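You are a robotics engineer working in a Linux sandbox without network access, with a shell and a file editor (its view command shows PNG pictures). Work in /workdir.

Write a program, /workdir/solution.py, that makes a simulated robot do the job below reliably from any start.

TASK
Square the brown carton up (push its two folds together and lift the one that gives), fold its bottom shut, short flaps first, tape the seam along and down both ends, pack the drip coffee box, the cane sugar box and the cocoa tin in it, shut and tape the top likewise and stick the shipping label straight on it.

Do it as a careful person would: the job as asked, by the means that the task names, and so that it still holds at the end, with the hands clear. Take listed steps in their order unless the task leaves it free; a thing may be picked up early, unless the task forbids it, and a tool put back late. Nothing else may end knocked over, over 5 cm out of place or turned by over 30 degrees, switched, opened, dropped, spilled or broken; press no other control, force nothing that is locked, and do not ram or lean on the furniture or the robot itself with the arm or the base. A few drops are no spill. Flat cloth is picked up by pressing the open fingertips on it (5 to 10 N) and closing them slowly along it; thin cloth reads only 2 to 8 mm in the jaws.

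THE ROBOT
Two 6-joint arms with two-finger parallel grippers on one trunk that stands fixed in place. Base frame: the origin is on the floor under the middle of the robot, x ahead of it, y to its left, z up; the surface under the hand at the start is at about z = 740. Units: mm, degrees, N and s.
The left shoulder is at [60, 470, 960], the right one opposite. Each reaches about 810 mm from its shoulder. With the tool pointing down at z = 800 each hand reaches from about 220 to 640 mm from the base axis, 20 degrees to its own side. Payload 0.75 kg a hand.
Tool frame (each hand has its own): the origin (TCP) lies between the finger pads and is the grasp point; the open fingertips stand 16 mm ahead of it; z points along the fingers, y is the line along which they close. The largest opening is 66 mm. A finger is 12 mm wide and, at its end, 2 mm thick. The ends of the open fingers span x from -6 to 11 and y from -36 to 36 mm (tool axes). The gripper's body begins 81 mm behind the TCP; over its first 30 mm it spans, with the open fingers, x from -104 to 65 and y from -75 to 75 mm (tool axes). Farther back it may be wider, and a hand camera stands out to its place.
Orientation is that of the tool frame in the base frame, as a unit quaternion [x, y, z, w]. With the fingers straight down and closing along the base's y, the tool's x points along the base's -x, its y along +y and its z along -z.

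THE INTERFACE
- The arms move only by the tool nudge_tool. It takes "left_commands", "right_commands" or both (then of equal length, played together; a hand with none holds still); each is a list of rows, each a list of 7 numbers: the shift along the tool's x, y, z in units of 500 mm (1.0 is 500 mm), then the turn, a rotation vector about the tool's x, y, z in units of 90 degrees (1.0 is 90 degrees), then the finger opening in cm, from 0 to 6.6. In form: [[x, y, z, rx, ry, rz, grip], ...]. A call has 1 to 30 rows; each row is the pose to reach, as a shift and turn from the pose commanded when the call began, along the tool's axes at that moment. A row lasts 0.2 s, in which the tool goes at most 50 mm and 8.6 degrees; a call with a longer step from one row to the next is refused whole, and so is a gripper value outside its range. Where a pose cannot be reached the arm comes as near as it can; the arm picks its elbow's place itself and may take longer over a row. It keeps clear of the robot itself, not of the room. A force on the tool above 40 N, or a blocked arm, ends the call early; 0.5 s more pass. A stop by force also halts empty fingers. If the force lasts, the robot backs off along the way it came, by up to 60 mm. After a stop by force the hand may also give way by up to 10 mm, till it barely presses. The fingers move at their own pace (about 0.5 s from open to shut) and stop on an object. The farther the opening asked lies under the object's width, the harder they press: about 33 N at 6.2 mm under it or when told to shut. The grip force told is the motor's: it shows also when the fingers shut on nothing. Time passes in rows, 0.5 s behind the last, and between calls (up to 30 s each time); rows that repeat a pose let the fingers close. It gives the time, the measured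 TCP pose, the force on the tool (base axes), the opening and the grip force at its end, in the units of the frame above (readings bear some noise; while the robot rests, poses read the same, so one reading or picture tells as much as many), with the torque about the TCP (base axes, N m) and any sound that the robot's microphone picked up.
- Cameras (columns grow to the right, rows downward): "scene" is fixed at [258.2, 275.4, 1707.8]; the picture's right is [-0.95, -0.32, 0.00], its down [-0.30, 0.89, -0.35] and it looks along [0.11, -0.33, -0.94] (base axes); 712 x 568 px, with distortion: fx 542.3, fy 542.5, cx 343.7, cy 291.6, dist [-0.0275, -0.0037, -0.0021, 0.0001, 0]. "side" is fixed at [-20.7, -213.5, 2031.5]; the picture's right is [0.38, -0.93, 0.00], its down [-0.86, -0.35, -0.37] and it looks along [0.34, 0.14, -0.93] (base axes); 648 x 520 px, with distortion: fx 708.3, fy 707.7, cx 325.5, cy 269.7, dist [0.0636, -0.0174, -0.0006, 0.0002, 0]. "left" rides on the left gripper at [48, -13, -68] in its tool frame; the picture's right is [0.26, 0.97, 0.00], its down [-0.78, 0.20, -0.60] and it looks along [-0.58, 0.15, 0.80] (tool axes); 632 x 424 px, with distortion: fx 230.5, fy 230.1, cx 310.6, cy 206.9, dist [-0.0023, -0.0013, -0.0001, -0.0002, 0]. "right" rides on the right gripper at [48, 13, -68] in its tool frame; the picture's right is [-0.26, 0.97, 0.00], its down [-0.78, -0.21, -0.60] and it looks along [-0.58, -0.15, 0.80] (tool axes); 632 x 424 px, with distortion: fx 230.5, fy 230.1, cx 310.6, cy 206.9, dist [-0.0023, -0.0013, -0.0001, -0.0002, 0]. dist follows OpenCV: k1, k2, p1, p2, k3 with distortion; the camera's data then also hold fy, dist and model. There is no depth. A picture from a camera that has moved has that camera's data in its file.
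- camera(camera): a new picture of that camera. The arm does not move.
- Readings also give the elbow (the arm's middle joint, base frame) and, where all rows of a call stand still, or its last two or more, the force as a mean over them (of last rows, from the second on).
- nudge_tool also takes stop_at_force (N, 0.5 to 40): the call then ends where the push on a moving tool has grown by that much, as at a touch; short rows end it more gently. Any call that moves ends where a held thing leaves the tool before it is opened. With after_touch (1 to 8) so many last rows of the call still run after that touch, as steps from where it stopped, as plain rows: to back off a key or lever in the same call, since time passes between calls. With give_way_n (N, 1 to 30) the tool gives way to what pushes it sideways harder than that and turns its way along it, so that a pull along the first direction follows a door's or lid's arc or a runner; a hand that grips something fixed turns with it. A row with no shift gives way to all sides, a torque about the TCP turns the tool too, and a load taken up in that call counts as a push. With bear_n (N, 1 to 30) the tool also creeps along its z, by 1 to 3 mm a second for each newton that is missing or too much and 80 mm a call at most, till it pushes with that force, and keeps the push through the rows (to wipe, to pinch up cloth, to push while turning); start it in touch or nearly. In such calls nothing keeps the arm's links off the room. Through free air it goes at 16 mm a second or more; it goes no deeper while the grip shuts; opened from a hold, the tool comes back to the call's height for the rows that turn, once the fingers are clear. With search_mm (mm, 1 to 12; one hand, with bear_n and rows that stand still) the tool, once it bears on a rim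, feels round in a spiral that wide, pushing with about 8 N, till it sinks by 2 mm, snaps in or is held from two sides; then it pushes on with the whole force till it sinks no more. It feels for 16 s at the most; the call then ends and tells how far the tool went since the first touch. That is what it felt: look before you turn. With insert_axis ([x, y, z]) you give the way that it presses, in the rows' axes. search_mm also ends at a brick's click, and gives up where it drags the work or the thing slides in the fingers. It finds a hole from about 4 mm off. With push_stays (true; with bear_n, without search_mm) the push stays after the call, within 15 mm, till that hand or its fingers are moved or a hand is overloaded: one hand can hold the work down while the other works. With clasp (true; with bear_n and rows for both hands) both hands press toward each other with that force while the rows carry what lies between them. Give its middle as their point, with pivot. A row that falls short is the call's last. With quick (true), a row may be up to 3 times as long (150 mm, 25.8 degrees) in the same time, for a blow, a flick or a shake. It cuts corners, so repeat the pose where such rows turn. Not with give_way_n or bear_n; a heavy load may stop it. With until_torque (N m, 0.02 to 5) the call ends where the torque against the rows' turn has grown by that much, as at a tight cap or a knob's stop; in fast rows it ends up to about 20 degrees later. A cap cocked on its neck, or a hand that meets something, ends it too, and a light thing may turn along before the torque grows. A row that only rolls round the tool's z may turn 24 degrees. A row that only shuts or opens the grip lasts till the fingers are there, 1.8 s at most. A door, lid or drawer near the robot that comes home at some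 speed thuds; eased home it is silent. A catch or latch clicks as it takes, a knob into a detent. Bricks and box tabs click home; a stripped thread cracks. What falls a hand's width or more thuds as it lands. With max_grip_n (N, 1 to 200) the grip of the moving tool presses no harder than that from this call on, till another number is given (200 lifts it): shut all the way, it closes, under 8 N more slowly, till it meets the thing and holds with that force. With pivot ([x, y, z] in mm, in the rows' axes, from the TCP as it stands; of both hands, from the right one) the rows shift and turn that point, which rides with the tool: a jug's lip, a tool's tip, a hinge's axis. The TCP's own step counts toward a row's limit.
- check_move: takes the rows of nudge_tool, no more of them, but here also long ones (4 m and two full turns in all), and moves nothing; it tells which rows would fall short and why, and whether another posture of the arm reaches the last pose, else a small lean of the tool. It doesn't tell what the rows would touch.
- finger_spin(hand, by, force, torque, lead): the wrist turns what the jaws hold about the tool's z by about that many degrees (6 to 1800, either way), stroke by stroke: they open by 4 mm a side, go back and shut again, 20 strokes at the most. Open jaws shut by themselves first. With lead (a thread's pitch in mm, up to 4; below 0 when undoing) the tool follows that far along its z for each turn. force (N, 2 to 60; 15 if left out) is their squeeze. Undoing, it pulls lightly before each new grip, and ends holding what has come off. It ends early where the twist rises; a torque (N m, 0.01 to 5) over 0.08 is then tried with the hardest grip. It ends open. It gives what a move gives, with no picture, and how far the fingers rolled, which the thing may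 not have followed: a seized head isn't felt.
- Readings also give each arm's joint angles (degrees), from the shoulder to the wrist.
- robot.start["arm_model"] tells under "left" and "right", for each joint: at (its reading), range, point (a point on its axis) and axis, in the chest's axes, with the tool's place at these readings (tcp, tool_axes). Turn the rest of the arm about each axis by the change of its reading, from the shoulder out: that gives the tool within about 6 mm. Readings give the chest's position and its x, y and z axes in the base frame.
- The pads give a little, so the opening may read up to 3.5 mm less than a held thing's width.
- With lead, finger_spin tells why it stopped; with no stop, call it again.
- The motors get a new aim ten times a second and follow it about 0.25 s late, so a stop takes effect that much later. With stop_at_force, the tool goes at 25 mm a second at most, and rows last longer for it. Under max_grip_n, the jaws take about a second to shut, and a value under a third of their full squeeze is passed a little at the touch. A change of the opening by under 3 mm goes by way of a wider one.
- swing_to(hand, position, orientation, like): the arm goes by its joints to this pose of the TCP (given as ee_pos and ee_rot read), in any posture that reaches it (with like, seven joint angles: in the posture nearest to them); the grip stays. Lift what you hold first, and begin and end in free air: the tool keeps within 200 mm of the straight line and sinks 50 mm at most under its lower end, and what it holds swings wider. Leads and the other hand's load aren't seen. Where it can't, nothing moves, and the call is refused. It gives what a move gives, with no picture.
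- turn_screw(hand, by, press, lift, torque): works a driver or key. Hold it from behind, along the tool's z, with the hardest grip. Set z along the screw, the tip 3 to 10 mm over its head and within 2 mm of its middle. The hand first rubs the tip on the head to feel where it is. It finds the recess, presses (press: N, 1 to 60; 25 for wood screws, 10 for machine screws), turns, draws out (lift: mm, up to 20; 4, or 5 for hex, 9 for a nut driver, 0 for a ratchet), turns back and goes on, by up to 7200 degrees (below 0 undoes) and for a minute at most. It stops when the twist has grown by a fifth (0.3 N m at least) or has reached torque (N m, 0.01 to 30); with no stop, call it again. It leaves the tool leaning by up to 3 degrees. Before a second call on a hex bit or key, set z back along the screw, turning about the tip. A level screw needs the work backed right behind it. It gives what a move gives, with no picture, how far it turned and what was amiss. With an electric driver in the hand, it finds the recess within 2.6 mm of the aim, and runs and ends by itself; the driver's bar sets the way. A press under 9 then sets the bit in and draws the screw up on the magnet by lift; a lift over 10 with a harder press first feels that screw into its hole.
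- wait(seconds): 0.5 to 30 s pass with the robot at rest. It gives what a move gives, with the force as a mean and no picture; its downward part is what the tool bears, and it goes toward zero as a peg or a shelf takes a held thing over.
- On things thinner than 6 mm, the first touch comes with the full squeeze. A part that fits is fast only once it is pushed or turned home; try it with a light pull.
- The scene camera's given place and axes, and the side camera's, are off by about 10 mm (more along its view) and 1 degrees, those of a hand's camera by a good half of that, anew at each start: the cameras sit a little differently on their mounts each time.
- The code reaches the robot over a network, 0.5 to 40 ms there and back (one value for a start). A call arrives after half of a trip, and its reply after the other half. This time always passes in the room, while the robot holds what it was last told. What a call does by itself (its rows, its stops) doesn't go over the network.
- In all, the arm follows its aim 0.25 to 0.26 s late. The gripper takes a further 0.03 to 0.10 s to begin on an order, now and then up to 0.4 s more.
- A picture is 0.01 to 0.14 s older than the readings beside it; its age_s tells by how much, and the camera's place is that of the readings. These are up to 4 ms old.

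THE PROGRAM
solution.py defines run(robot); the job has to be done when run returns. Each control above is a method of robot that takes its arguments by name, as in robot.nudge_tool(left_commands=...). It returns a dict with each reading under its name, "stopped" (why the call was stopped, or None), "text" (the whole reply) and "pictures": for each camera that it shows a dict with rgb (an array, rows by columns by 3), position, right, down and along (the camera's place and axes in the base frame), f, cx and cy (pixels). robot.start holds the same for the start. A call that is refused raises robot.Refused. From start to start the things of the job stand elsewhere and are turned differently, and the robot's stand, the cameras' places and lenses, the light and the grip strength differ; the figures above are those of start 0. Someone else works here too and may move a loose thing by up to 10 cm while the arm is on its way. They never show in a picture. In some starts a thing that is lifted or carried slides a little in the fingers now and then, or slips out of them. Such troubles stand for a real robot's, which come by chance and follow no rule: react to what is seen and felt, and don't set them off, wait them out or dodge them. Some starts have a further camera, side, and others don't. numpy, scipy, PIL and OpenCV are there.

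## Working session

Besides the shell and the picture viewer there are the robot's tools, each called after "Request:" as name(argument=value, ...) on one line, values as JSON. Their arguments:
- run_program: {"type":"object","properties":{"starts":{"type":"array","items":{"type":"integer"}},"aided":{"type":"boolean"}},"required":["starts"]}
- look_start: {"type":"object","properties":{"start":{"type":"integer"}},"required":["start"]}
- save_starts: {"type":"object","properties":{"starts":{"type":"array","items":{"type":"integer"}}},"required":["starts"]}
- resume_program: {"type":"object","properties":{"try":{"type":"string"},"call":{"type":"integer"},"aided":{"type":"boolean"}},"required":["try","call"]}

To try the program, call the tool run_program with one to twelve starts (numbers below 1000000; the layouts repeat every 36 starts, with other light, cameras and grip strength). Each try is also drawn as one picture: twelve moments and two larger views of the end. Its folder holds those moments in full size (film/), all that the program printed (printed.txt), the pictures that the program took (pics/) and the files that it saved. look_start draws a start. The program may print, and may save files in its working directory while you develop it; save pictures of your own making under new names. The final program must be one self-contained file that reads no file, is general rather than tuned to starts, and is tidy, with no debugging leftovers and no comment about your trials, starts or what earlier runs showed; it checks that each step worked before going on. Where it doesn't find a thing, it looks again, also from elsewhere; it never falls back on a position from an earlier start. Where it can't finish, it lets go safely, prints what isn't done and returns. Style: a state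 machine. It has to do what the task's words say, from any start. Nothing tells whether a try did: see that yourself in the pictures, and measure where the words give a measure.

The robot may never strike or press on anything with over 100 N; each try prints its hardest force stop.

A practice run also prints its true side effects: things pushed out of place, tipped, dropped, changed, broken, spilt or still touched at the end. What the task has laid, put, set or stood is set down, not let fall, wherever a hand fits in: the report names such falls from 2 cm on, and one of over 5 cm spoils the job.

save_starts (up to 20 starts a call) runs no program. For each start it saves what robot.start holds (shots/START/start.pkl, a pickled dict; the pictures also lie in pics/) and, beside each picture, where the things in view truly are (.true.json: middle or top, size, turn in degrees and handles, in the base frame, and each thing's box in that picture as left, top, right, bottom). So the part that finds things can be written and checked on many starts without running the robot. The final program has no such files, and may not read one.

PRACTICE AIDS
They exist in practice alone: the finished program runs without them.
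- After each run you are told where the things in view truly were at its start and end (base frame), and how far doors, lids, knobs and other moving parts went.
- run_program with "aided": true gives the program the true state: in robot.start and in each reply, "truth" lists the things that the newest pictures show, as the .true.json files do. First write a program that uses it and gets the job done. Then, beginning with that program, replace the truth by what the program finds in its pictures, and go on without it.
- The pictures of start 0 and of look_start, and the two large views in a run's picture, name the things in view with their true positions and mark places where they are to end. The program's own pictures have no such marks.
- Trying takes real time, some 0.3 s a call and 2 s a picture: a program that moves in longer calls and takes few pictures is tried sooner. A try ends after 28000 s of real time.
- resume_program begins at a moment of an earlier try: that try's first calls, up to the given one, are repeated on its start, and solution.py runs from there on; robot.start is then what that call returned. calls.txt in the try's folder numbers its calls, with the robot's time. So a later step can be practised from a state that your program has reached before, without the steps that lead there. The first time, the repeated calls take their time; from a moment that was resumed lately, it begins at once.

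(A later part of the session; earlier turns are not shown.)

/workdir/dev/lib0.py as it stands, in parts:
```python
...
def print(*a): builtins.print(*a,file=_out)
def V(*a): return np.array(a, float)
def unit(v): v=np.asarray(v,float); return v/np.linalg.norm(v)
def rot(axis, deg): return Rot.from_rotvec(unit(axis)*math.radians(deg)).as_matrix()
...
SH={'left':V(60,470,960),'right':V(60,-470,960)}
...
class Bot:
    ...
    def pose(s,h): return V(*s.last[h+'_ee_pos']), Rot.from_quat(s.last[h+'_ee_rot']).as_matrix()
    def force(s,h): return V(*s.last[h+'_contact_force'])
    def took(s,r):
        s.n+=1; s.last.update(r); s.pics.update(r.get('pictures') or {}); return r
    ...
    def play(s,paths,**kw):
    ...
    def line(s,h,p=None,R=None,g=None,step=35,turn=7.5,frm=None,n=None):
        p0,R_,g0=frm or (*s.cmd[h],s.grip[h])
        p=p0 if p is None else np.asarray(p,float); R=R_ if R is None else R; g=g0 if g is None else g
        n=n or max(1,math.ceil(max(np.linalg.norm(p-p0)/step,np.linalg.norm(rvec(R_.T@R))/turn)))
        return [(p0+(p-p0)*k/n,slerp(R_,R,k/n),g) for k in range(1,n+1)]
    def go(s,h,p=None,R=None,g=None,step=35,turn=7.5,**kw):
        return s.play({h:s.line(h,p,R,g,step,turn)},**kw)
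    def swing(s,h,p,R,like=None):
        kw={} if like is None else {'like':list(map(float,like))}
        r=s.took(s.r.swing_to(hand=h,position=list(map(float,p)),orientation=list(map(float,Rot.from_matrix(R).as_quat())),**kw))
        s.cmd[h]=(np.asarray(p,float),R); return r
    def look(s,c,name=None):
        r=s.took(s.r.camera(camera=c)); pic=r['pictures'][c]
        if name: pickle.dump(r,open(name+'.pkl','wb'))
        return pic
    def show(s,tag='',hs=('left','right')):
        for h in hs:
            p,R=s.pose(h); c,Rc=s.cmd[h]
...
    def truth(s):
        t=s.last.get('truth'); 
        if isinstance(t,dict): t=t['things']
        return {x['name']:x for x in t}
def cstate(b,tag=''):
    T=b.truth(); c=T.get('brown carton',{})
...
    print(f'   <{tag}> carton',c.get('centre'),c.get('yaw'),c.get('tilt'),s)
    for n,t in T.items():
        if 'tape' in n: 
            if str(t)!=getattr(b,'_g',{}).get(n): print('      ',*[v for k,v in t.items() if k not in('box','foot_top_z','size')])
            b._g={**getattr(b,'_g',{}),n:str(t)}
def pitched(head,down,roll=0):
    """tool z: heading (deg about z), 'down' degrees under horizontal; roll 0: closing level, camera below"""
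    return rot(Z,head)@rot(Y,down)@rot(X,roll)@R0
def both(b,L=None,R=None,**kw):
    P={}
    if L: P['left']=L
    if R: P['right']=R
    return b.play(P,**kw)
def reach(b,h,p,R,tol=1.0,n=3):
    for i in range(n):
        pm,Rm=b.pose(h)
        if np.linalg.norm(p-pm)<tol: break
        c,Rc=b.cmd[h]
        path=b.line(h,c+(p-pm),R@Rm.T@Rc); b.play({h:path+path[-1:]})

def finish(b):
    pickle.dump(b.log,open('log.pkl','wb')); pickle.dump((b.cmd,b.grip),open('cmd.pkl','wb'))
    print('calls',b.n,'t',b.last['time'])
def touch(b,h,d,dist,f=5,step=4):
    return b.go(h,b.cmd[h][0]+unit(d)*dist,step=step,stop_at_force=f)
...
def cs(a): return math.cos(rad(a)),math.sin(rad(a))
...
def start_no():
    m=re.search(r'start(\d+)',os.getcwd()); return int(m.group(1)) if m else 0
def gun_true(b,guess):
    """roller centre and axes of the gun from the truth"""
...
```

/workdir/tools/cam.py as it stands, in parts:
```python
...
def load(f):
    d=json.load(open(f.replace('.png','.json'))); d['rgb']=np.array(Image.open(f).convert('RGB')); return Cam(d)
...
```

```bash
cd /workdir; ls; ls runs; ls runs/007_start0 runs/007_start0/pics; cat dev/lib0.py
```

```text
dev
pics
runs
shots
solution.py
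start0
tools
view
003_start0
004_start0
005_start0
005_start12
006_start0
006_start12
007_start0
007_start12
007_start120
007_start36
007_start48
007_start84
runs/007_start0:
calls.txt
cmd.pkl
film
film.png
log.pkl
out.txt
pics
printed.txt
solution.py

runs/007_start0/pics:
000_left.json
000_left.png
000_right.json
000_right.png
000_scene.json
000_scene.png
000_side.json
000_side.png
001_right.json
001_right.png
012_right.json
012_right.png
021_left.json
021_left.png
026_left.json
026_left.png
027_scene.json
027_scene.png
029_left.json
029_left.png
import re, math, pickle, json
import numpy as np
import cv2
from scipy.spatial.transform import Rotation as Rot
np.set_printoptions(precision=1, suppress=True, linewidth=160)
import builtins
_out=open('out.txt','a',buffering=1) if __name__!='__main__' else None
def print(*a): builtins.print(*a,file=_out)
def V(*a): return np.array(a, float)
def unit(v): v=np.asarray(v,float); return v/np.linalg.norm(v)
def rot(axis, deg): return Rot.from_rotvec(unit(axis)*math.radians(deg)).as_matrix()
X,Y,Z=np.eye(3)
def frame(z, y=None, x=None):
    z=unit(z)
    if y is not None:
        x=unit(np.cross(y,z)); y=np.cross(z,x)
    else:
        y=unit(np.cross(z,x)); x=np.cross(y,z)
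    return np.column_stack([x,y,z])
DOWN=frame(-Z,Y)
def rvec(R): return np.degrees(Rot.from_matrix(R).as_rotvec())
def slerp(A,B,t): return A@Rot.from_rotvec(Rot.from_matrix(A.T@B).as_rotvec()*t).as_matrix()
SH={'left':V(60,470,960),'right':V(60,-470,960)}
SG={'left':-1,'right':1}
LU=math.hypot(300,60); AU=math.degrees(math.atan2(60,300)); LF=300.; LT=199.8
R0=frame(X,Y)
def fk(hand,q):
    s=SG[hand]
    A=rot(Z,s*q[0])@rot(Y,q[1]); e=SH[hand]+A@V(60,0,300)
    A=A@rot(Y,q[3]-90); w=e+A@V(LF,0,0)
    A=A@rot(X,s*q[4])@rot(Y,q[5])@rot(X,s*q[6])
    return w+A@V(LT,0,0), A@R0, e, w
def ik(hand,p,R,flip=False):
    s=SG[hand]; w=p-LT*R[:,2]-SH[hand]
    q0=math.degrees(math.atan2(w[1],w[0])); r=math.hypot(w[0],w[1]); d=np.linalg.norm(w)
    if d>LU+LF-1: return None
    a=math.degrees(math.acos((LU**2+d*d-LF**2)/(2*LU*d))); b=math.degrees(math.acos((LU**2+LF**2-d*d)/(2*LU*LF)))
    up=90-math.degrees(math.atan2(w[2],r))-a
    q1=up-AU; q3=180-b+AU
    A=rot(Z,q0)@rot(Y,q1+q3-90)
    e=Rot.from_matrix(A.T@R@R0.T).as_euler('XYX',degrees=True)
    if flip: e=V((e[0]+360)%360-180,-e[1],(e[2]+360)%360-180)
    return V(s*q0,q1,0,q3,s*e[0],e[1],s*e[2])
class Bot:
    def __init__(s,robot,cmd=None):
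        s.r=robot; s.last=dict(robot.start); s.n=0; s.pics={}
        s.cmd={h:s.pose(h) for h in SH}; s.grip={h:66. for h in SH}
        if cmd: s.cmd,s.grip=cmd
        s.log=[]
    def pose(s,h): return V(*s.last[h+'_ee_pos']), Rot.from_quat(s.last[h+'_ee_rot']).as_matrix()
    def force(s,h): return V(*s.last[h+'_contact_force'])
    def took(s,r):
        s.n+=1; s.last.update(r); s.pics.update(r.get('pictures') or {}); return r
    def rows(s,h,path):
        p0,R_=s.cmd[h]
        return [list(map(float,np.r_[R_.T@(p-p0)/500, rvec(R_.T@R)/90, g/10])) for p,R,g in path]
    def play(s,paths,**kw):
        n=max(len(v) for v in paths.values())
        paths={h:v+[v[-1]]*(n-len(v)) for h,v in paths.items()}
        for i in range(0,n,30):
            old=dict(s.cmd)
            r=s.took(s.r.nudge_tool(**{h+'_commands':s.rows(h,v[i:i+30]) for h,v in paths.items()},**kw))
            for h,v in paths.items():
                p,R,g=v[i:i+30][-1]; s.cmd[h]=(p,R); s.grip[h]=g
            if r['stopped']:
                print('STOP',r['stopped'][:75])
                m=re.search(r'row (\d+)',r['stopped']); k=int(m.group(1))-1 if m else 0
                for h,v in paths.items():
                    w=[(*old[h],0)]+v[i:i+30]; a,c=w[k],w[min(k+1,len(w)-1)]; d=c[0]-a[0]
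                    t=(s.pose(h)[0]-a[0])@d/max(d@d,1e-6)
                    s.cmd[h]=(a[0]+t*d,slerp(a[1],c[1],np.clip(t,0,1))); s.grip[h]=c[2]
            s.log.append((dict(s.cmd),{k:v for k,v in r.items() if k not in('pictures','truth')},kw))
            if r['stopped']: break
        return r
    def line(s,h,p=None,R=None,g=None,step=35,turn=7.5,frm=None,n=None):
        p0,R_,g0=frm or (*s.cmd[h],s.grip[h])
        p=p0 if p is None else np.asarray(p,float); R=R_ if R is None else R; g=g0 if g is None else g
        n=n or max(1,math.ceil(max(np.linalg.norm(p-p0)/step,np.linalg.norm(rvec(R_.T@R))/turn)))
        return [(p0+(p-p0)*k/n,slerp(R_,R,k/n),g) for k in range(1,n+1)]
    def go(s,h,p=None,R=None,g=None,step=35,turn=7.5,**kw):
        return s.play({h:s.line(h,p,R,g,step,turn)},**kw)
    def swing(s,h,p,R,like=None):
        kw={} if like is None else {'like':list(map(float,like))}
        r=s.took(s.r.swing_to(hand=h,position=list(map(float,p)),orientation=list(map(float,Rot.from_matrix(R).as_quat())),**kw))
        s.cmd[h]=(np.asarray(p,float),R); return r
    def look(s,c,name=None):
        r=s.took(s.r.camera(camera=c)); pic=r['pictures'][c]
        if name: pickle.dump(r,open(name+'.pkl','wb'))
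        return pic
    def show(s,tag='',hs=('left','right')):
        for h in hs:
            p,R=s.pose(h); c,Rc=s.cmd[h]
            print(f'[{s.n} t={s.last["time"]}] {tag} {h[0]} p',p,'d',p-c,'dR',rvec(R@Rc.T),'F',s.force(h),'g',s.last[h+'_finger_gap'])
    def truth(s):
        t=s.last.get('truth'); 
        if isinstance(t,dict): t=t['things']
        return {x['name']:x for x in t}
def cstate(b,tag=''):
    T=b.truth(); c=T.get('brown carton',{})
    s=' '.join(f"{''.join(w[0] for w in n.split()[2:])}={t['now']:.0f}" for n,t in sorted(T.items()) if 'now' in t and 'carton' in n and (abs(t['now'])>0.6))
    print(f'   <{tag}> carton',c.get('centre'),c.get('yaw'),c.get('tilt'),s)
    for n,t in T.items():
        if 'tape' in n: 
            if str(t)!=getattr(b,'_g',{}).get(n): print('      ',*[v for k,v in t.items() if k not in('box','foot_top_z','size')])
            b._g={**getattr(b,'_g',{}),n:str(t)}
def pitched(head,down,roll=0):
    """tool z: heading (deg about z), 'down' degrees under horizontal; roll 0: closing level, camera below"""
    return rot(Z,head)@rot(Y,down)@rot(X,roll)@R0
def both(b,L=None,R=None,**kw):
    P={}
    if L: P['left']=L
    if R: P['right']=R
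    return b.play(P,**kw)
def reach(b,h,p,R,tol=1.0,n=3):
    for i in range(n):
        pm,Rm=b.pose(h)
        if np.linalg.norm(p-pm)<tol: break
        c,Rc=b.cmd[h]
        path=b.line(h,c+(p-pm),R@Rm.T@Rc); b.play({h:path+path[-1:]})

def finish(b):
    pickle.dump(b.log,open('log.pkl','wb')); pickle.dump((b.cmd,b.grip),open('cmd.pkl','wb'))
    print('calls',b.n,'t',b.last['time'])
def touch(b,h,d,dist,f=5,step=4):
    return b.go(h,b.cmd[h][0]+unit(d)*dist,step=step,stop_at_force=f)
def rad(a): return math.radians(a)
def cs(a): return math.cos(rad(a)),math.sin(rad(a))
import os
from scipy.optimize import least_squares
def start_no():
    m=re.search(r'start(\d+)',os.getcwd()); return int(m.group(1)) if m else 0
def gun_true(b,guess):
    """roller centre and axes of the gun from the truth"""
    g=b.truth()['red tape gun']; c=V(*g['centre']); h=V(*g['handles'][0])
    def res(x):
        R=Rot.from_rotvec(x).as_matrix()@guess
        return np.r_[c+R@V(-93.3,-17.2,0)-h,(math.degrees(math.acos(abs(R[2,2])))-g['tilt'])*1.5,x*8]
    R=Rot.from_rotvec(least_squares(res,np.zeros(3)).x).as_matrix()@guess
    return c+R@V(141.5,-50.5,0),R
```

```bash
cd /workdir; cat dev/e3.py; cat tools/cam.py; cat tools/montage.py; cat tools/last.sh
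```

```text
def expA(b,v):
    c=V(*b.truth()['brown carton']['centre']); x=c[0]; yl=c[1]+105; yh=c[1]-105
    RL,gl={0:(pitched(-90,90,90),66),1:(pitched(-90,50,-90),0),2:(pitched(-90,76,0),0),3:(pitched(-90,50,-90),0)}[v]
    RR,gr={0:(pitched(90,88,90),66),1:(pitched(90,88,90),66),2:(pitched(90,60,0),0),3:(pitched(90,70,90),66)}[v]
    if v==0: RL=pitched(-90,83,-90); RR=pitched(90,83,90)
    if v==1: RR=pitched(90,83,90)
    tr=RR@V(2.5,-gr/2*np.sign(RR[2,1]),16); tl=RL@V(2.5,-gl/2*np.sign(RL[2,1]),16)
    L=lambda y,z: V(x,y,z)-tl
    Rr=lambda y,z: V(x,y,z)-tr
    if v<2:
        gr=0; tr=RR@V(2.5,0,16); RR=pitched(90,73,90) if v==1 else pitched(90,80,90)
    if v==0:
        gl=0; RL=pitched(-90,80,-90); tl=RL@V(2.5,0,16)
    tr=RR@V(2.5,-gr/2*np.sign(RR[2,1]),16)
    b.swing('left',L(yl+15,800),RL); b.swing('right',Rr(yh-167,800),RR)
    both(b,b.line('left',L(yl+15,765),g=gl),b.line('right',Rr(yh-167,765),g=gr))
    for h in SH: touch(b,h,-Z,40); b.show('touch',[h])
    both(b,b.line('left',b.cmd['left'][0]+V(0,-20,-1),n=3),b.line('right',b.cmd['right'][0]+V(0,20,0),n=3)); b.show(); 
    b.look('left'); b.look('right'); cstate(b)
    for k in range(7):
        r=both(b,b.line('left',b.cmd['left'][0]+V(0,-4,0),n=2),b.line('right',b.cmd['right'][0]+V(0,7,1),n=2)); b.show(k,['right']); cstate(b)
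        if r['stopped'] or b.force('right')[1]<-26 or b.truth()['brown carton left wall']['now']>5: break
    b.look('right')
    for k in range(4):
        b.go('right',b.cmd['right'][0]+V(0,2,12),step=6); b.show(k,['right']); cstate(b)
    b.look('right')
def pick(b):
    b.look('right')
    g=b.truth()['red tape gun']; G=rot(Z,g['yaw']); H=V(*g['handles'][0])+G@V(15,0,0)
    R=pitched(g['yaw'],45)
    b.swing('right',H+V(0,0,80),R)
    b.go('right',H+V(0,0,35),g=45); reach(b,'right',H+V(0,0,35),R,n=1)
    b.go('right',H+V(0,0,0),step=15); reach(b,'right',H,R,2,1)
    b.play({'right':b.line('right',g=0,n=5)})
    tipp=H+G@V(230,0,-25); path=[]; p0=b.cmd['right'][0]
    for a in range(5,91,5):
        A=rot(G@Y,a); path.append((tipp+A@(p0-tipp)+V(0,0,a*.3),pitched(g['yaw'],45+a/2),0))
    b.play({'right':path})
def gunto(b,p,phi,n=1,**kw):
    """roller centre to p, travel toward -y"""
    co,si=cs(phi); gx=V(0,co,-si); gy=V(0,si,co); G=np.column_stack([gx,gy,np.cross(gx,gy)])
    for i in range(n):
        pg,Rg=gun_true(b,b.pose('right')[1]@np.column_stack([Z,Y,-X])); c,Rc=b.cmd['right']; A=G@Rg.T
        b.go('right',p+A@(c-pg),A@Rc,**kw)
def gshow(b,tag=''):
    pg,Rg=gun_true(b,b.pose('right')[1]@np.column_stack([Z,Y,-X])); p,R=b.pose('right')
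    print(tag,'roller',pg,'phi %.0f'%math.degrees(math.atan2(-Rg[2,0],Rg[1,0])),'axis',np.round(Rg[:,2]*100),'inhand',R.T@(pg-p),'F',b.force('right'),[n for n in b.truth() if 'tape' in n and 'gun' not in n])
def expB(b,v):
    pick(b); b.go('right',V(420,-330,1060),pitched(0,90)); b.look('right')
    phi=[75,125][v]
    gunto(b,V(410,-200,800),phi,2); gshow(b)
    RL=pitched(-60,60,0); b.swing('left',V(300,-70,800),RL)
    b.go('left',V(300,-70,757),step=10); b.show('',['left'])
    touch(b,'right',-Z,70,f=6); gshow(b,'touch')
    b.go('right',b.cmd['right'][0]+V(0,0,-10),step=4); gshow(b,'press'); b.look('left')
    for i in range(3):
        b.go('right',b.cmd['right'][0]+V(0,-30,-2),step=10); gshow(b)
    b.look('left'); b.look('scene')
    b.go('right',b.cmd['right'][0]+V(0,0,70),step=10); gshow(b); b.look('left'); print(b.last['text'][-200:])
def run(robot):
    b=Bot(robot); s=start_no()
    try: (expB if s%36==0 else expA)(b,s//36)
    finally: finish(b)
exec(open('/workdir/dev/lib0.py').read())
from PIL import Image
from scipy.optimize import least_squares
class Cam:
    def __init__(s,d):
        s.p=V(*d['position']); M=np.column_stack([d['right'],d['down'],d['along']]); u,_,vt=np.linalg.svd(M); s.R=u@vt
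        s.K=np.array([[d['f'],0,d['cx']],[0,d['fy'],d['cy']],[0,0,1.]]); s.dist=V(*d['dist']); s.rgb=d.get('rgb')
    def moved(s,x):
        import copy; c=copy.copy(s); c.p=s.p+x[:3]; c.R=Rot.from_rotvec(np.radians(x[3:])).as_matrix()@s.R; return c
    def proj(s,P):
        Q=(np.asarray(P,float)-s.p)@s.R; z=np.maximum(Q[...,2],1e-3); x=Q[...,0]/z; y=Q[...,1]/z; r=np.minimum(x*x+y*y,4); k=s.dist
        f=1+k[0]*r+k[1]*r*r
        return np.stack([s.K[0,0]*(x*f+2*k[2]*x*y+k[3]*(r+2*x*x))+s.K[0,2], s.K[1,1]*(y*f+k[2]*(r+2*y*y)+2*k[3]*x*y)+s.K[1,2]],-1)
    def ray(s,uv):
        n=cv2.undistortPoints(np.asarray(uv,float).reshape(-1,1,2),s.K,s.dist).reshape(-1,2)
        return np.c_[n,np.ones(len(n))]@s.R.T
    def onz(s,uv,z):
        d=s.ray(uv); return s.p+d*((z-s.p[2])/d[:,2])[:,None]
    def ortho(s,o,ex,ey,w,h,res=1.):
        u,v=np.meshgrid((np.arange(int(w/res))*res-w/2),(np.arange(int(h/res))*res-h/2))
        P=o+u[...,None]*ex+v[...,None]*ey; m=s.proj(P).astype(np.float32)
        return cv2.remap(s.rgb,m[...,0],m[...,1],cv2.INTER_CUBIC)
def load(f):
    d=json.load(open(f.replace('.png','.json'))); d['rgb']=np.array(Image.open(f).convert('RGB')); return Cam(d)
def corners(t):
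    s=V(*t['size'])/2; R=rot(Z,t['yaw'])
    return V(*t['centre'])+np.array([[a,b,c] for a in(-1,1) for b in(-1,1) for c in(-1,1)])*s@R.T
def grid(im,res,step=20):
    im=im.copy(); h,w=im.shape[:2]
    for k in range(-30,31):
        x=int(w/2+k*step/res); y=int(h/2+k*step/res)
        for yy in range(-30,31):
            cv2.circle(im,(x,int(h/2+yy*step/res)),2 if k and yy else 3,(0,0,255),-1)
        cv2.putText(im,str(k*step),(x-10,12),0,.4,(255,0,0)); cv2.putText(im,str(k*step),(0,y+4),0,.4,(255,0,0))
    return im
import sys
from PIL import Image, ImageDraw
def montage(files,out,cols=3,scale=1.0,labels=None,crop=None):
    ims=[Image.open(f).convert('RGB') if isinstance(f,str) else f for f in files]
    if crop: ims=[i.crop(crop) for i in ims]
    w=int(max(i.width for i in ims)*scale); h=int(max(i.height for i in ims)*scale)
    rows=(len(ims)+cols-1)//cols
    M=Image.new('RGB',(w*cols,h*rows))
    for k,i in enumerate(ims):
        i=i.resize((int(i.width*scale),int(i.height*scale)),Image.LANCZOS)
        d=ImageDraw.Draw(i); t=labels[k] if labels else (files[k][-32:] if isinstance(files[k],str) else str(k))
        d.rectangle((0,0,6*len(t)+4,12),fill=(0,0,0)); d.text((2,0),t,fill=(255,255,0))
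        M.paste(i,((k%cols)*w,(k//cols)*h))
    M.save(out)
if __name__=='__main__':
    montage(sys.argv[4:],sys.argv[1],int(sys.argv[2]),float(sys.argv[3]))
#!/bin/bash
# prints out.txt of the newest call's runs
cd /workdir; N=$(ls runs | sed 's/_.*//' | sort -n | tail -1); date +%T
for R in runs/${N}_*; do echo "== $R"; cut -c1-${1:-170} $R/out.txt; done
```

```bash
cd /workdir; ls runs/007_start0/pics/*.png; python tools/montage.py view/m.png 2 1.0 runs/007_start0/pics/021_left.png runs/007_start0/pics/026_left.png runs/007_start0/pics/029_left.png runs/007_start0/pics/027_scene.png; cat runs/007_start0/printed.txt | tail -30
```

```text
runs/007_start0/pics/000_left.png
runs/007_start0/pics/000_right.png
runs/007_start0/pics/000_scene.png
runs/007_start0/pics/000_side.png
runs/007_start0/pics/001_right.png
runs/007_start0/pics/012_right.png
runs/007_start0/pics/021_left.png
runs/007_start0/pics/026_left.png
runs/007_start0/pics/027_scene.png
runs/007_start0/pics/029_left.png
```

View /workdir/view/m.png

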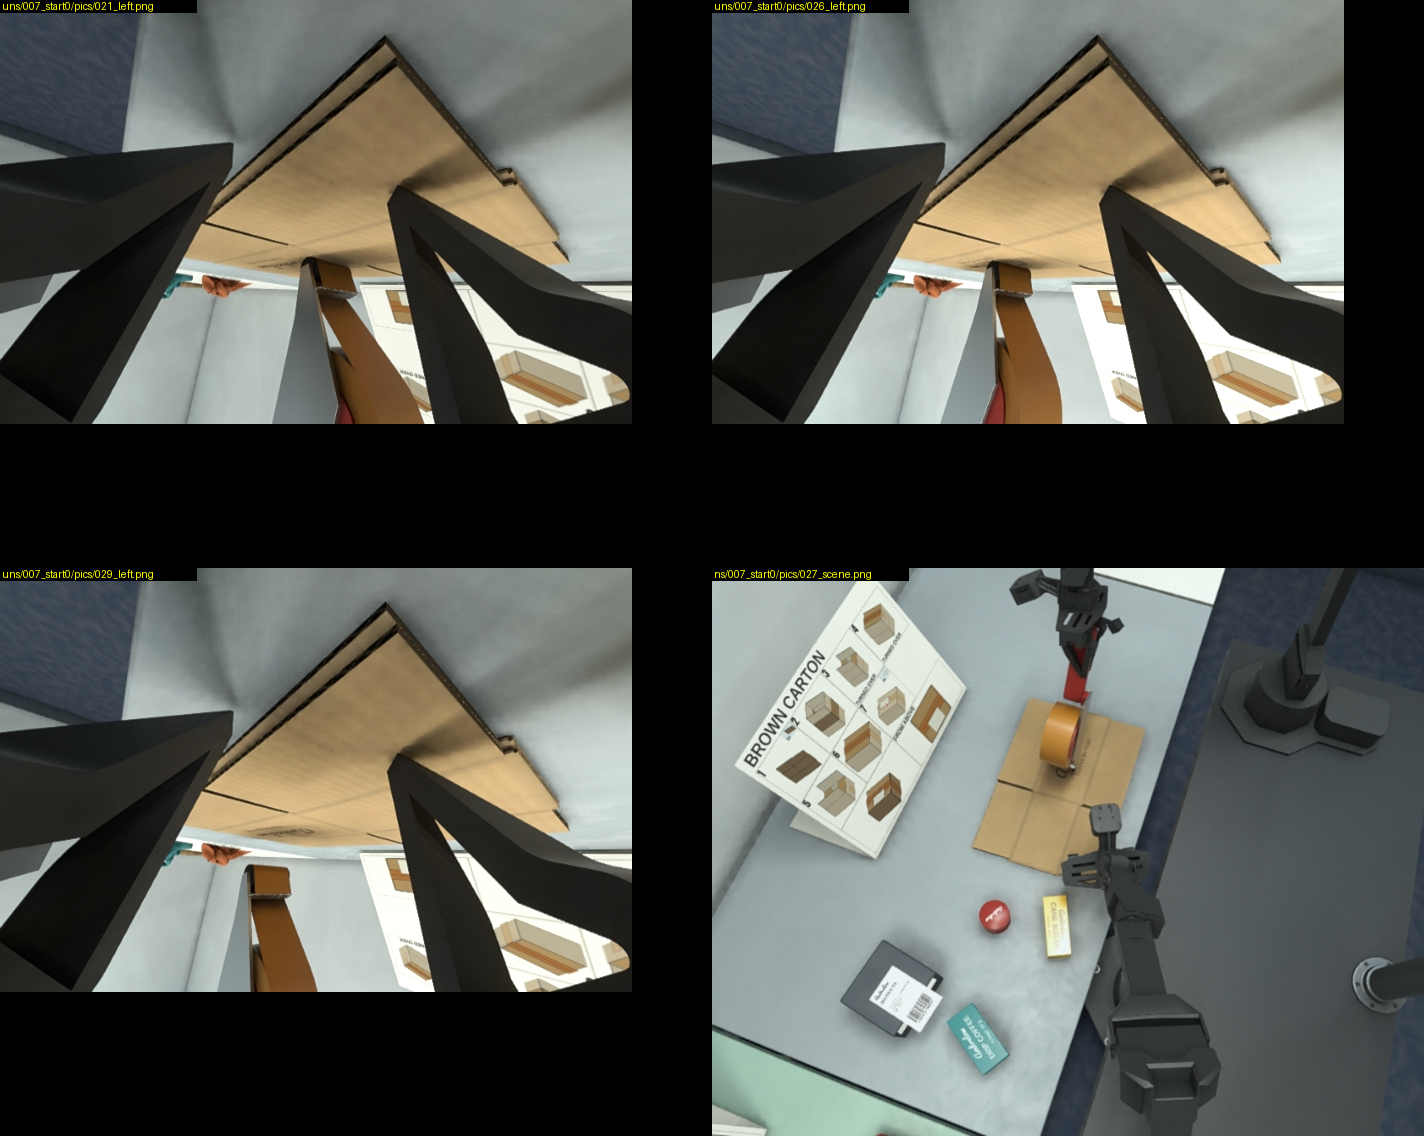

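View /workdir/start0/pics/000_side.png

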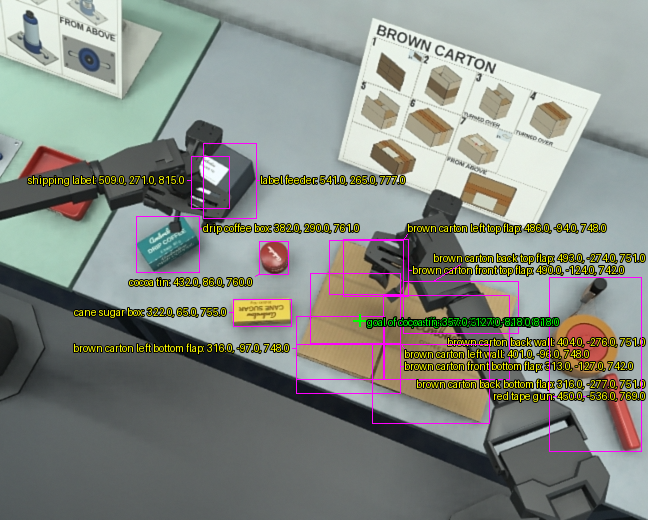

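```bash
cd /workdir; ls shots/0 shots/0/pics; python - <<'E'
import json,glob
f=sorted(glob.glob('shots/0/**/*side.true.json',recursive=True))[0]
d=json.load(open(f))
for t in (d['things'] if isinstance(d,dict) else d):
    if 'carton' in t['name']: print(t)
E
cat runs/007_start12/out.txt | cut -c1-150 | head -60
```

```text
shots/0:
pics
start.pkl

shots/0/pics:
000_left.json
000_left.png
000_left.true.json
000_right.json
000_right.png
000_right.true.json
000_scene.json
000_scene.png
000_scene.true.json
000_side.json
000_side.png
000_side.true.json
{'name': 'brown carton', 'centre': [401.0, -126.0, 742.0], 'size': [210.0, 101.0, 4.0], 'yaw': -89.0, 'tilt': 0, 'foot_top_z': [740.0, 743.0]}
{'name': 'brown carton inside', 'top': [357.0, -127.0, 818.0], 'size': [198.0, 138.0], 'yaw': -89.0}
{'name': 'brown carton back wall', 'centre': [404.0, -276.0, 751.0], 'moves': 'turns', 'axis': [-1.0, -0.02, 0.0], 'pivot': [406.0, -381.0, 749.0], 'now': 178.0, 'shut_open': [90.0, 0.0], 'box': [383, 295, 509, 379]}
{'name': 'brown carton left wall', 'centre': [401.0, -96.0, 748.0], 'moves': 'turns', 'axis': [-1.0, -0.02, 0.0], 'pivot': [402.0, -171.0, 749.0], 'now': 2.0, 'shut_open': [90.0, 0.0], 'box': [310, 273, 400, 343]}
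{'name': 'brown carton front bottom flap', 'centre': [313.0, -127.0, 742.0], 'handles': [[282.0, -94.0, 742.0]], 'moves': 'turns', 'axis': [-0.02, 1.0, 0.0], 'pivot': [351.0, -127.0, 742.0], 'now': 0.0, 'shut_open': [90.0, 0.0], 'box': [296, 344, 400, 393]}
{'name': 'brown carton back bottom flap', 'centre': [316.0, -277.0, 751.0], 'handles': [[286.0, -312.0, 751.0]], 'moves': 'turns', 'axis': [0.02, -1.0, 0.0], 'pivot': [354.0, -277.0, 751.0], 'now': 0.0, 'shut_open': [90.0, 0.0], 'box': [372, 344, 489, 423]}
{'name': 'brown carton left bottom flap', 'centre': [316.0, -97.0, 748.0], 'handles': [[287.0, -122.0, 749.0]], 'moves': 'turns', 'axis': [0.02, -1.0, 0.03], 'pivot': [354.0, -97.0, 748.0], 'now': 0.0, 'shut_open': [90.0, 0.0], 'box': [296, 316, 384, 379]}
{'name': 'brown carton front top flap', 'centre': [490.0, -124.0, 742.0], 'handles': [[520.0, -123.0, 742.0]], 'moves': 'turns', 'axis': [0.02, -1.0, 0.0], 'pivot': [452.0, -125.0, 742.0], 'now': 0.0, 'shut_open': [90.0, 0.0], 'box': [343, 239, 408, 296]}
{'name': 'brown carton left top flap', 'centre': [486.0, -94.0, 748.0], 'handles': [[516.0, -93.0, 748.0]], 'moves': 'turns', 'axis': [-0.02, 1.0, -0.03], 'pivot': [448.0, -95.0, 748.0], 'now': 0.0, 'shut_open': [90.0, 0.0], 'box': [329, 240, 403, 294]}
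{'name': 'brown carton back top flap', 'centre': [493.0, -274.0, 751.0], 'handles': [[523.0, -273.0, 751.0]], 'moves': 'turns', 'axis': [-0.02, 1.0, 0.0], 'pivot': [455.0, -275.0, 751.0], 'now': 0.0, 'shut_open': [90.0, 0.0], 'box': [403, 281, 518, 333]}
STOP stopped in row 7 (left hand): the force on the tool changed by as much as w
[4 t=6.2] touch l p [433.8  80.5 757.4] d [-1.7  4.7  0. ] dR [0.7 0.6 0.3] F [-1.9  1.1 -0.4] g 0.0
STOP stopped in row 9 (right hand): the force on the tool changed by as much as 
[5 t=8.5] touch r p [ 433.3 -321.4  754.9] d [-2.2  0.4  0. ] dR [-0.2  0.3  0. ] F [-1.5 -0.5 -0.5] g 0.0
[6 t=9.7]  l p [435.3  63.9 760.3] d [-0.2  8.1  3.9] dR [0.6 0.6 0.3] F [-4.   4.1  0.7] g 0.0
[6 t=9.7]  r p [ 433.3 -305.2  756.3] d [-2.2 -3.4  1.4] dR [-0.2  0.4 -0.3] F [-4.1 -2.   0.2] g 0.0
   <> carton [433.0, -45.0, 742.0] -90.0 0 bw=178 lw=2
       red tape gun [457.0, -458.0, 769.0] 10.0 0 [[368.0, -491.0, 769.0]]
[9 t=10.7] 0 r p [ 433.6 -303.1  756.8] d [-1.9 -8.3  0.9] dR [-0.5  0.5 -0.6] F [-3.2 -3.8  1. ] g 0.0
   <> carton [434.0, -43.0, 742.0] -90.0 0 bw=178 lw=2
[10 t=11.6] 1 r p [ 435.1 -303.4  756.9] d [ -0.4 -15.6   0. ] dR [-0.8  0.7 -1.2] F [-4.8 -7.6  1.4] g 0.0
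   <> carton [435.0, -43.0, 742.0] -90.0 0 bw=178 lw=2
[11 t=12.6] 2 r p [ 437.2 -303.3  756.7] d [  1.7 -22.5  -1.2] dR [-1.1  0.7 -1.8] F [ -4.8 -10.7   1.7] g 0.0
   <> carton [438.0, -43.0, 742.0] -90.0 0 bw=178 lw=2
[12 t=13.5] 3 r p [ 439.1 -302.7  756.9] d [  3.6 -28.9  -2. ] dR [-1.4  0.8 -2.2] F [ -4.4 -13.2   1.3] g 0.0
   <> carton [441.0, -43.0, 742.0] -90.0 0 bw=178 lw=2
[13 t=14.5] 4 r p [ 441.2 -302.1  756.7] d [  5.7 -35.3  -3.2] dR [-1.7  0.8 -2.8] F [ -4.  -15.9   1.2] g 0.0
   <> carton [443.0, -43.0, 742.0] -90.0 0 bw=178 lw=2
[14 t=15.4] 5 r p [ 443.6 -301.9  757.1] d [  8.1 -42.1  -3.8] dR [-2.   1.  -3.4] F [ -4.1 -18.7   1.4] g 0.0
   <> carton [446.0, -42.0, 742.0] -90.0 0 bw=178 lw=2
[15 t=16.3] 6 r p [ 445.6 -300.6  756.6] d [ 10.1 -47.8  -5.3] dR [-2.3  1.  -3.8] F [ -3.6 -21.6   1.6] g 0.0
   <> carton [450.0, -41.0, 742.0] -91.0 0 bw=178 lw=2
[17 t=17.5] 0 r p [ 440.6 -299.4  757.9] d [  5.1 -48.6 -16. ] dR [-2.9  2.4 -3.5] F [ -0.4 -19.7  -3.4] g 0.0
   <> carton [449.0, -40.0, 742.0] -92.0 0 bw=178 lw=2
[18 t=18.7] 1 r p [ 441.2 -298.7  769.9] d [  5.7 -49.9 -16. ] dR [-3.1  2.5 -3.7] F [ -1.1 -20.3  -2.3] g 0.0
   <> carton [450.0, -40.0, 746.0] -92.0 2 bw=178 lw=2
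[19 t=19.8] 2 r p [ 442.9 -297.4  782.5] d [  7.4 -50.6 -15.4] dR [-3.1  2.3 -3.8] F [ -1.4 -20.5  -0.7] g 0.0
   <> carton [450.0, -40.0, 749.0] -92.0 4 bw=178 lw=2
[20 t=20.9] 3 r p [ 445.2 -295.3  795.6] d [  9.7 -50.5 -14.3] dR [-3.1  2.2 -3.8] F [ -0.7 -21.2  -0.7] g 0.0
   <> carton [451.0, -39.0, 753.0] -91.0 6 bw=178 lw=2
calls 21 t 20.9
```

```bash
cd /workdir; cat > dev/e4.py <<'E'
def carton(b):
    T=b.truth(); w=T['brown carton left wall']; return w['now']
def setz(b,h,z,n=4):
    for i in range(n):
        d=z-b.pose(h)[0][2]
        if abs(d)<.6: break
        b.go(h,b.cmd[h][0]+V(0,0,d+np.sign(d)*1.0))
def geom(b):
    T=b.truth(); p=V(*T['brown carton back wall']['pivot']); q=V(*T['brown carton left wall']['pivot'])
    return p, q+unit(q-p)*150
def trial(b,name,RL,RR,zs,lift,fmax=27):
    pr,pl=geom(b)
    tl=RL@V(2.5,0,16); tr=RR@V(2.5,0,16)
    for h,p,R in(('left',V(pl[0],pl[1]+22,790)-tl,RL),('right',V(pr[0],pr[1]-22,790)-tr,RR)):
        b.grip[h]=0
        if b.pose(h)[0][2]>900: b.swing(h,p,R)
        else: b.go(h,p,R,0)
    both(b,*[b.line(h,b.cmd[h][0]+V(0,0,-22),g=0,n=3) for h in SH])
    z0={}
    for h in SH: touch(b,h,-Z,40); z0[h]=b.pose(h)[0][2]
    c0={h:b.cmd[h][0].copy() for h in SH}
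    for zl,zr in zs:
        pr,pl=geom(b)
        for h,z in(('left',zl),('right',zr)):
            if z: setz(b,h,z0[h]+z)
        both(b,b.line('left',V(c0['left'][0],pl[1]-tl[1]+2,b.cmd['left'][0][2]),step=8),b.line('right',V(c0['right'][0],pr[1]-tr[1]+2,b.cmd['right'][0][2]),step=8))
        zc=[b.pose(h)[0][2]-z0[h] for h in SH]
        for k in range(8):
            f=-b.force('right')[1]
            if f>fmax-2: break
            d=min(18,(fmax-f)*2)
            r=both(b,b.line('left',b.cmd['left'][0]+V(0,-d*.7,0),n=3),b.line('right',b.cmd['right'][0]+V(0,d,0),n=3))
            if r['stopped'] or carton(b)>5: break
        a=[carton(b)]; f=b.force('right')[1]; gap=(b.pose('left')[0]+tl-b.pose('right')[0]-tr)[1]
        for k in range(3):
            b.go(lift,b.cmd[lift][0]+V(0,0,15),step=6); a.append(carton(b))
        c=b.truth().get('brown carton',{})
        print(name,(zl,zr),'zc',np.array(zc),'F %.0f gap %.0f'%(f,gap),'angles',a,'tilt',c.get('tilt'),'F',b.force('right'))
        if a[-1]>6: return True
        b.go(lift,b.cmd[lift][0]+V(0,0,-40),step=12)
        pr,pl=geom(b)
        both(b,b.line('left',V(c0['left'][0],pl[1]+25-tl[1],b.cmd['left'][0][2]),step=15),b.line('right',V(c0['right'][0],pr[1]-25-tr[1],b.cmd['right'][0][2]),step=15))
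        both(b,*[b.line(h,V(*b.cmd[h][0][:2],c0[h][2]),n=2) for h in SH])
    both(b,*[b.line(h,b.cmd[h][0]+V(0,0,40)) for h in SH])
def onward(b):
    for k in range(14):
        th=carton(b); co,si=cs(th+5)
        b.go('right',b.cmd['right'][0]+V(0,si,co)*22+(V(0,-8,0) if -b.force('right')[1]>12 else 0),step=8); b.show('',['right']); cstate(b)
        if th>100: break
    b.look('scene'); b.look('side')
    b.go('right',b.cmd['right'][0]+V(0,-120,0),step=10); cstate(b); b.took(b.r.wait(seconds=3)); cstate(b)
def expA(b,v):
    if v==0:
        ok=trial(b,'c0',pitched(-90,77,0),pitched(90,75,0),[(0,3),(0,5),(0,7)],'right') or trial(b,'c0L',pitched(-90,77,0),pitched(90,75,0),[(0,5),(0,0)],'left')
    if v==1:
        ok=trial(b,'c90',pitched(-90,50,-90),pitched(90,50,90),[(0,4),(0,6),(0,8)],'right',32) or trial(b,'c90L',pitched(-90,50,-90),pitched(90,50,90),[(0,6)],'left',32)
    if v==2:
        ok=trial(b,'vert0',pitched(-90,86,0),pitched(90,86,0),[(0,0)],'right',33) or trial(b,'vert0L',pitched(-90,86,0),pitched(90,86,0),[(0,0)],'left',33) or trial(b,'vert90',pitched(-90,90,-90),pitched(90,90,90),[(0,0)],'right',33) or trial(b,'vert90L',pitched(-90,84,-90),pitched(90,84,90),[(0,0)],'left',33)
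    if ok: onward(b)
def pick(b):
    b.look('right')
    g=b.truth()['red tape gun']; G=rot(Z,g['yaw']); H=V(*g['handles'][0])+G@V(15,0,0)
    R=pitched(g['yaw'],45)
    b.swing('right',H+V(0,0,80),R)
    b.go('right',H+V(0,0,35),g=45); reach(b,'right',H+V(0,0,35),R,n=1)
    b.go('right',H+V(0,0,0),step=15); reach(b,'right',H,R,2,1)
    b.play({'right':b.line('right',g=0,n=5)})
    tipp=H+G@V(230,0,-25); path=[]; p0=b.cmd['right'][0]
    for a in range(5,91,5):
        A=rot(G@Y,a); path.append((tipp+A@(p0-tipp)+V(0,0,a*.3),pitched(g['yaw'],45+a/2),0))
    b.play({'right':path})
def gun(b):
    p,R=b.pose('right')
    if 'red tape gun' in b.truth():
        pg,Rg=gun_true(b,R@np.column_stack([Z,Y,-X])); b.gin=(R.T@(pg-p),R.T@Rg)
    return p+R@b.gin[0],R@b.gin[1]
def gunto(b,p,phi,n=1,yaw=0,**kw):
    co,si=cs(phi); gx=V(0,co,-si); gy=V(0,si,co); G=rot(Z,yaw)@np.column_stack([gx,gy,np.cross(gx,gy)])
    for i in range(n):
        pg,Rg=gun(b); c,Rc=b.cmd['right']; A=G@Rg.T
        b.go('right',p+A@(c-pg),A@Rc,**kw)
def gshow(b,tag=''):
    pg,Rg=gun(b)
    print(tag,'roller',pg,'phi %.0f'%math.degrees(math.atan2(-Rg[2,0],Rg[1,0])),'axis',np.round(Rg[:,2]*100),'F',b.force('right'),[n for n in b.truth() if 'tape' in n and 'gun' not in n],b.last.get('sound',''))
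def camto(b,h,target,R,dist):
    ax=V(-.58,.15*(1 if h=='left' else -1),.8); ax=unit(ax+V(.35,0,.2)); c=V(48,-13*(1 if h=='left' else -1),-68)
    p=target-R@(c+ax*dist)
    try: b.swing(h,p,R)
    except Exception as e: print('refused',str(e)[:60]); return
    b.look(h)
def expB(b,v):
    pick(b); b.go('right',V(420,-330,1060),pitched(0,90)); b.look('right')
    gunto(b,V(430,-150,900),70,2); gshow(b)
    pg=gun(b)[0]
    camto(b,'left',pg,pitched(-90,5,180),135)
    camto(b,'left',pg,pitched(-130,10,180),135)
    camto(b,'left',pg,pitched(-60,10,180),135)
    b.swing('left',V(310,-20,830),pitched(-70,55,180)); b.go('left',V(310,-45,757),step=15)
    for phi,x in((95,430),(122,430),(55,430)):
        gunto(b,V(x,-170,800),phi,2); gshow(b,phi)
        touch(b,'right',-Z,70,f=6)
        b.go('right',b.cmd['right'][0]+V(0,0,-12),step=4); b.took(b.r.wait(seconds=1.5)); gshow(b,'press'); b.look('left')
        b.go('right',b.cmd['right'][0]+V(0,-110,0),step=8); gshow(b); b.look('left')
        b.go('right',b.cmd['right'][0]+V(0,0,60),step=10); gshow(b); b.look('left')
    b.look('side')
def run(robot):
    b=Bot(robot); s=start_no()
    try: (expB if s%36==0 else expA)(b,s//36)
    finally: finish(b)
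E
cat dev/lib0.py dev/e4.py > solution.py; sed -i "s/print('STOP',r\['stopped'\]\[:75\])/'stop_at_force' in kw or print('STOP',r['stopped'][:75])/" dev/lib0.py;  cat dev/lib0.py dev/e4.py > solution.py
```

```text
(no output)
```

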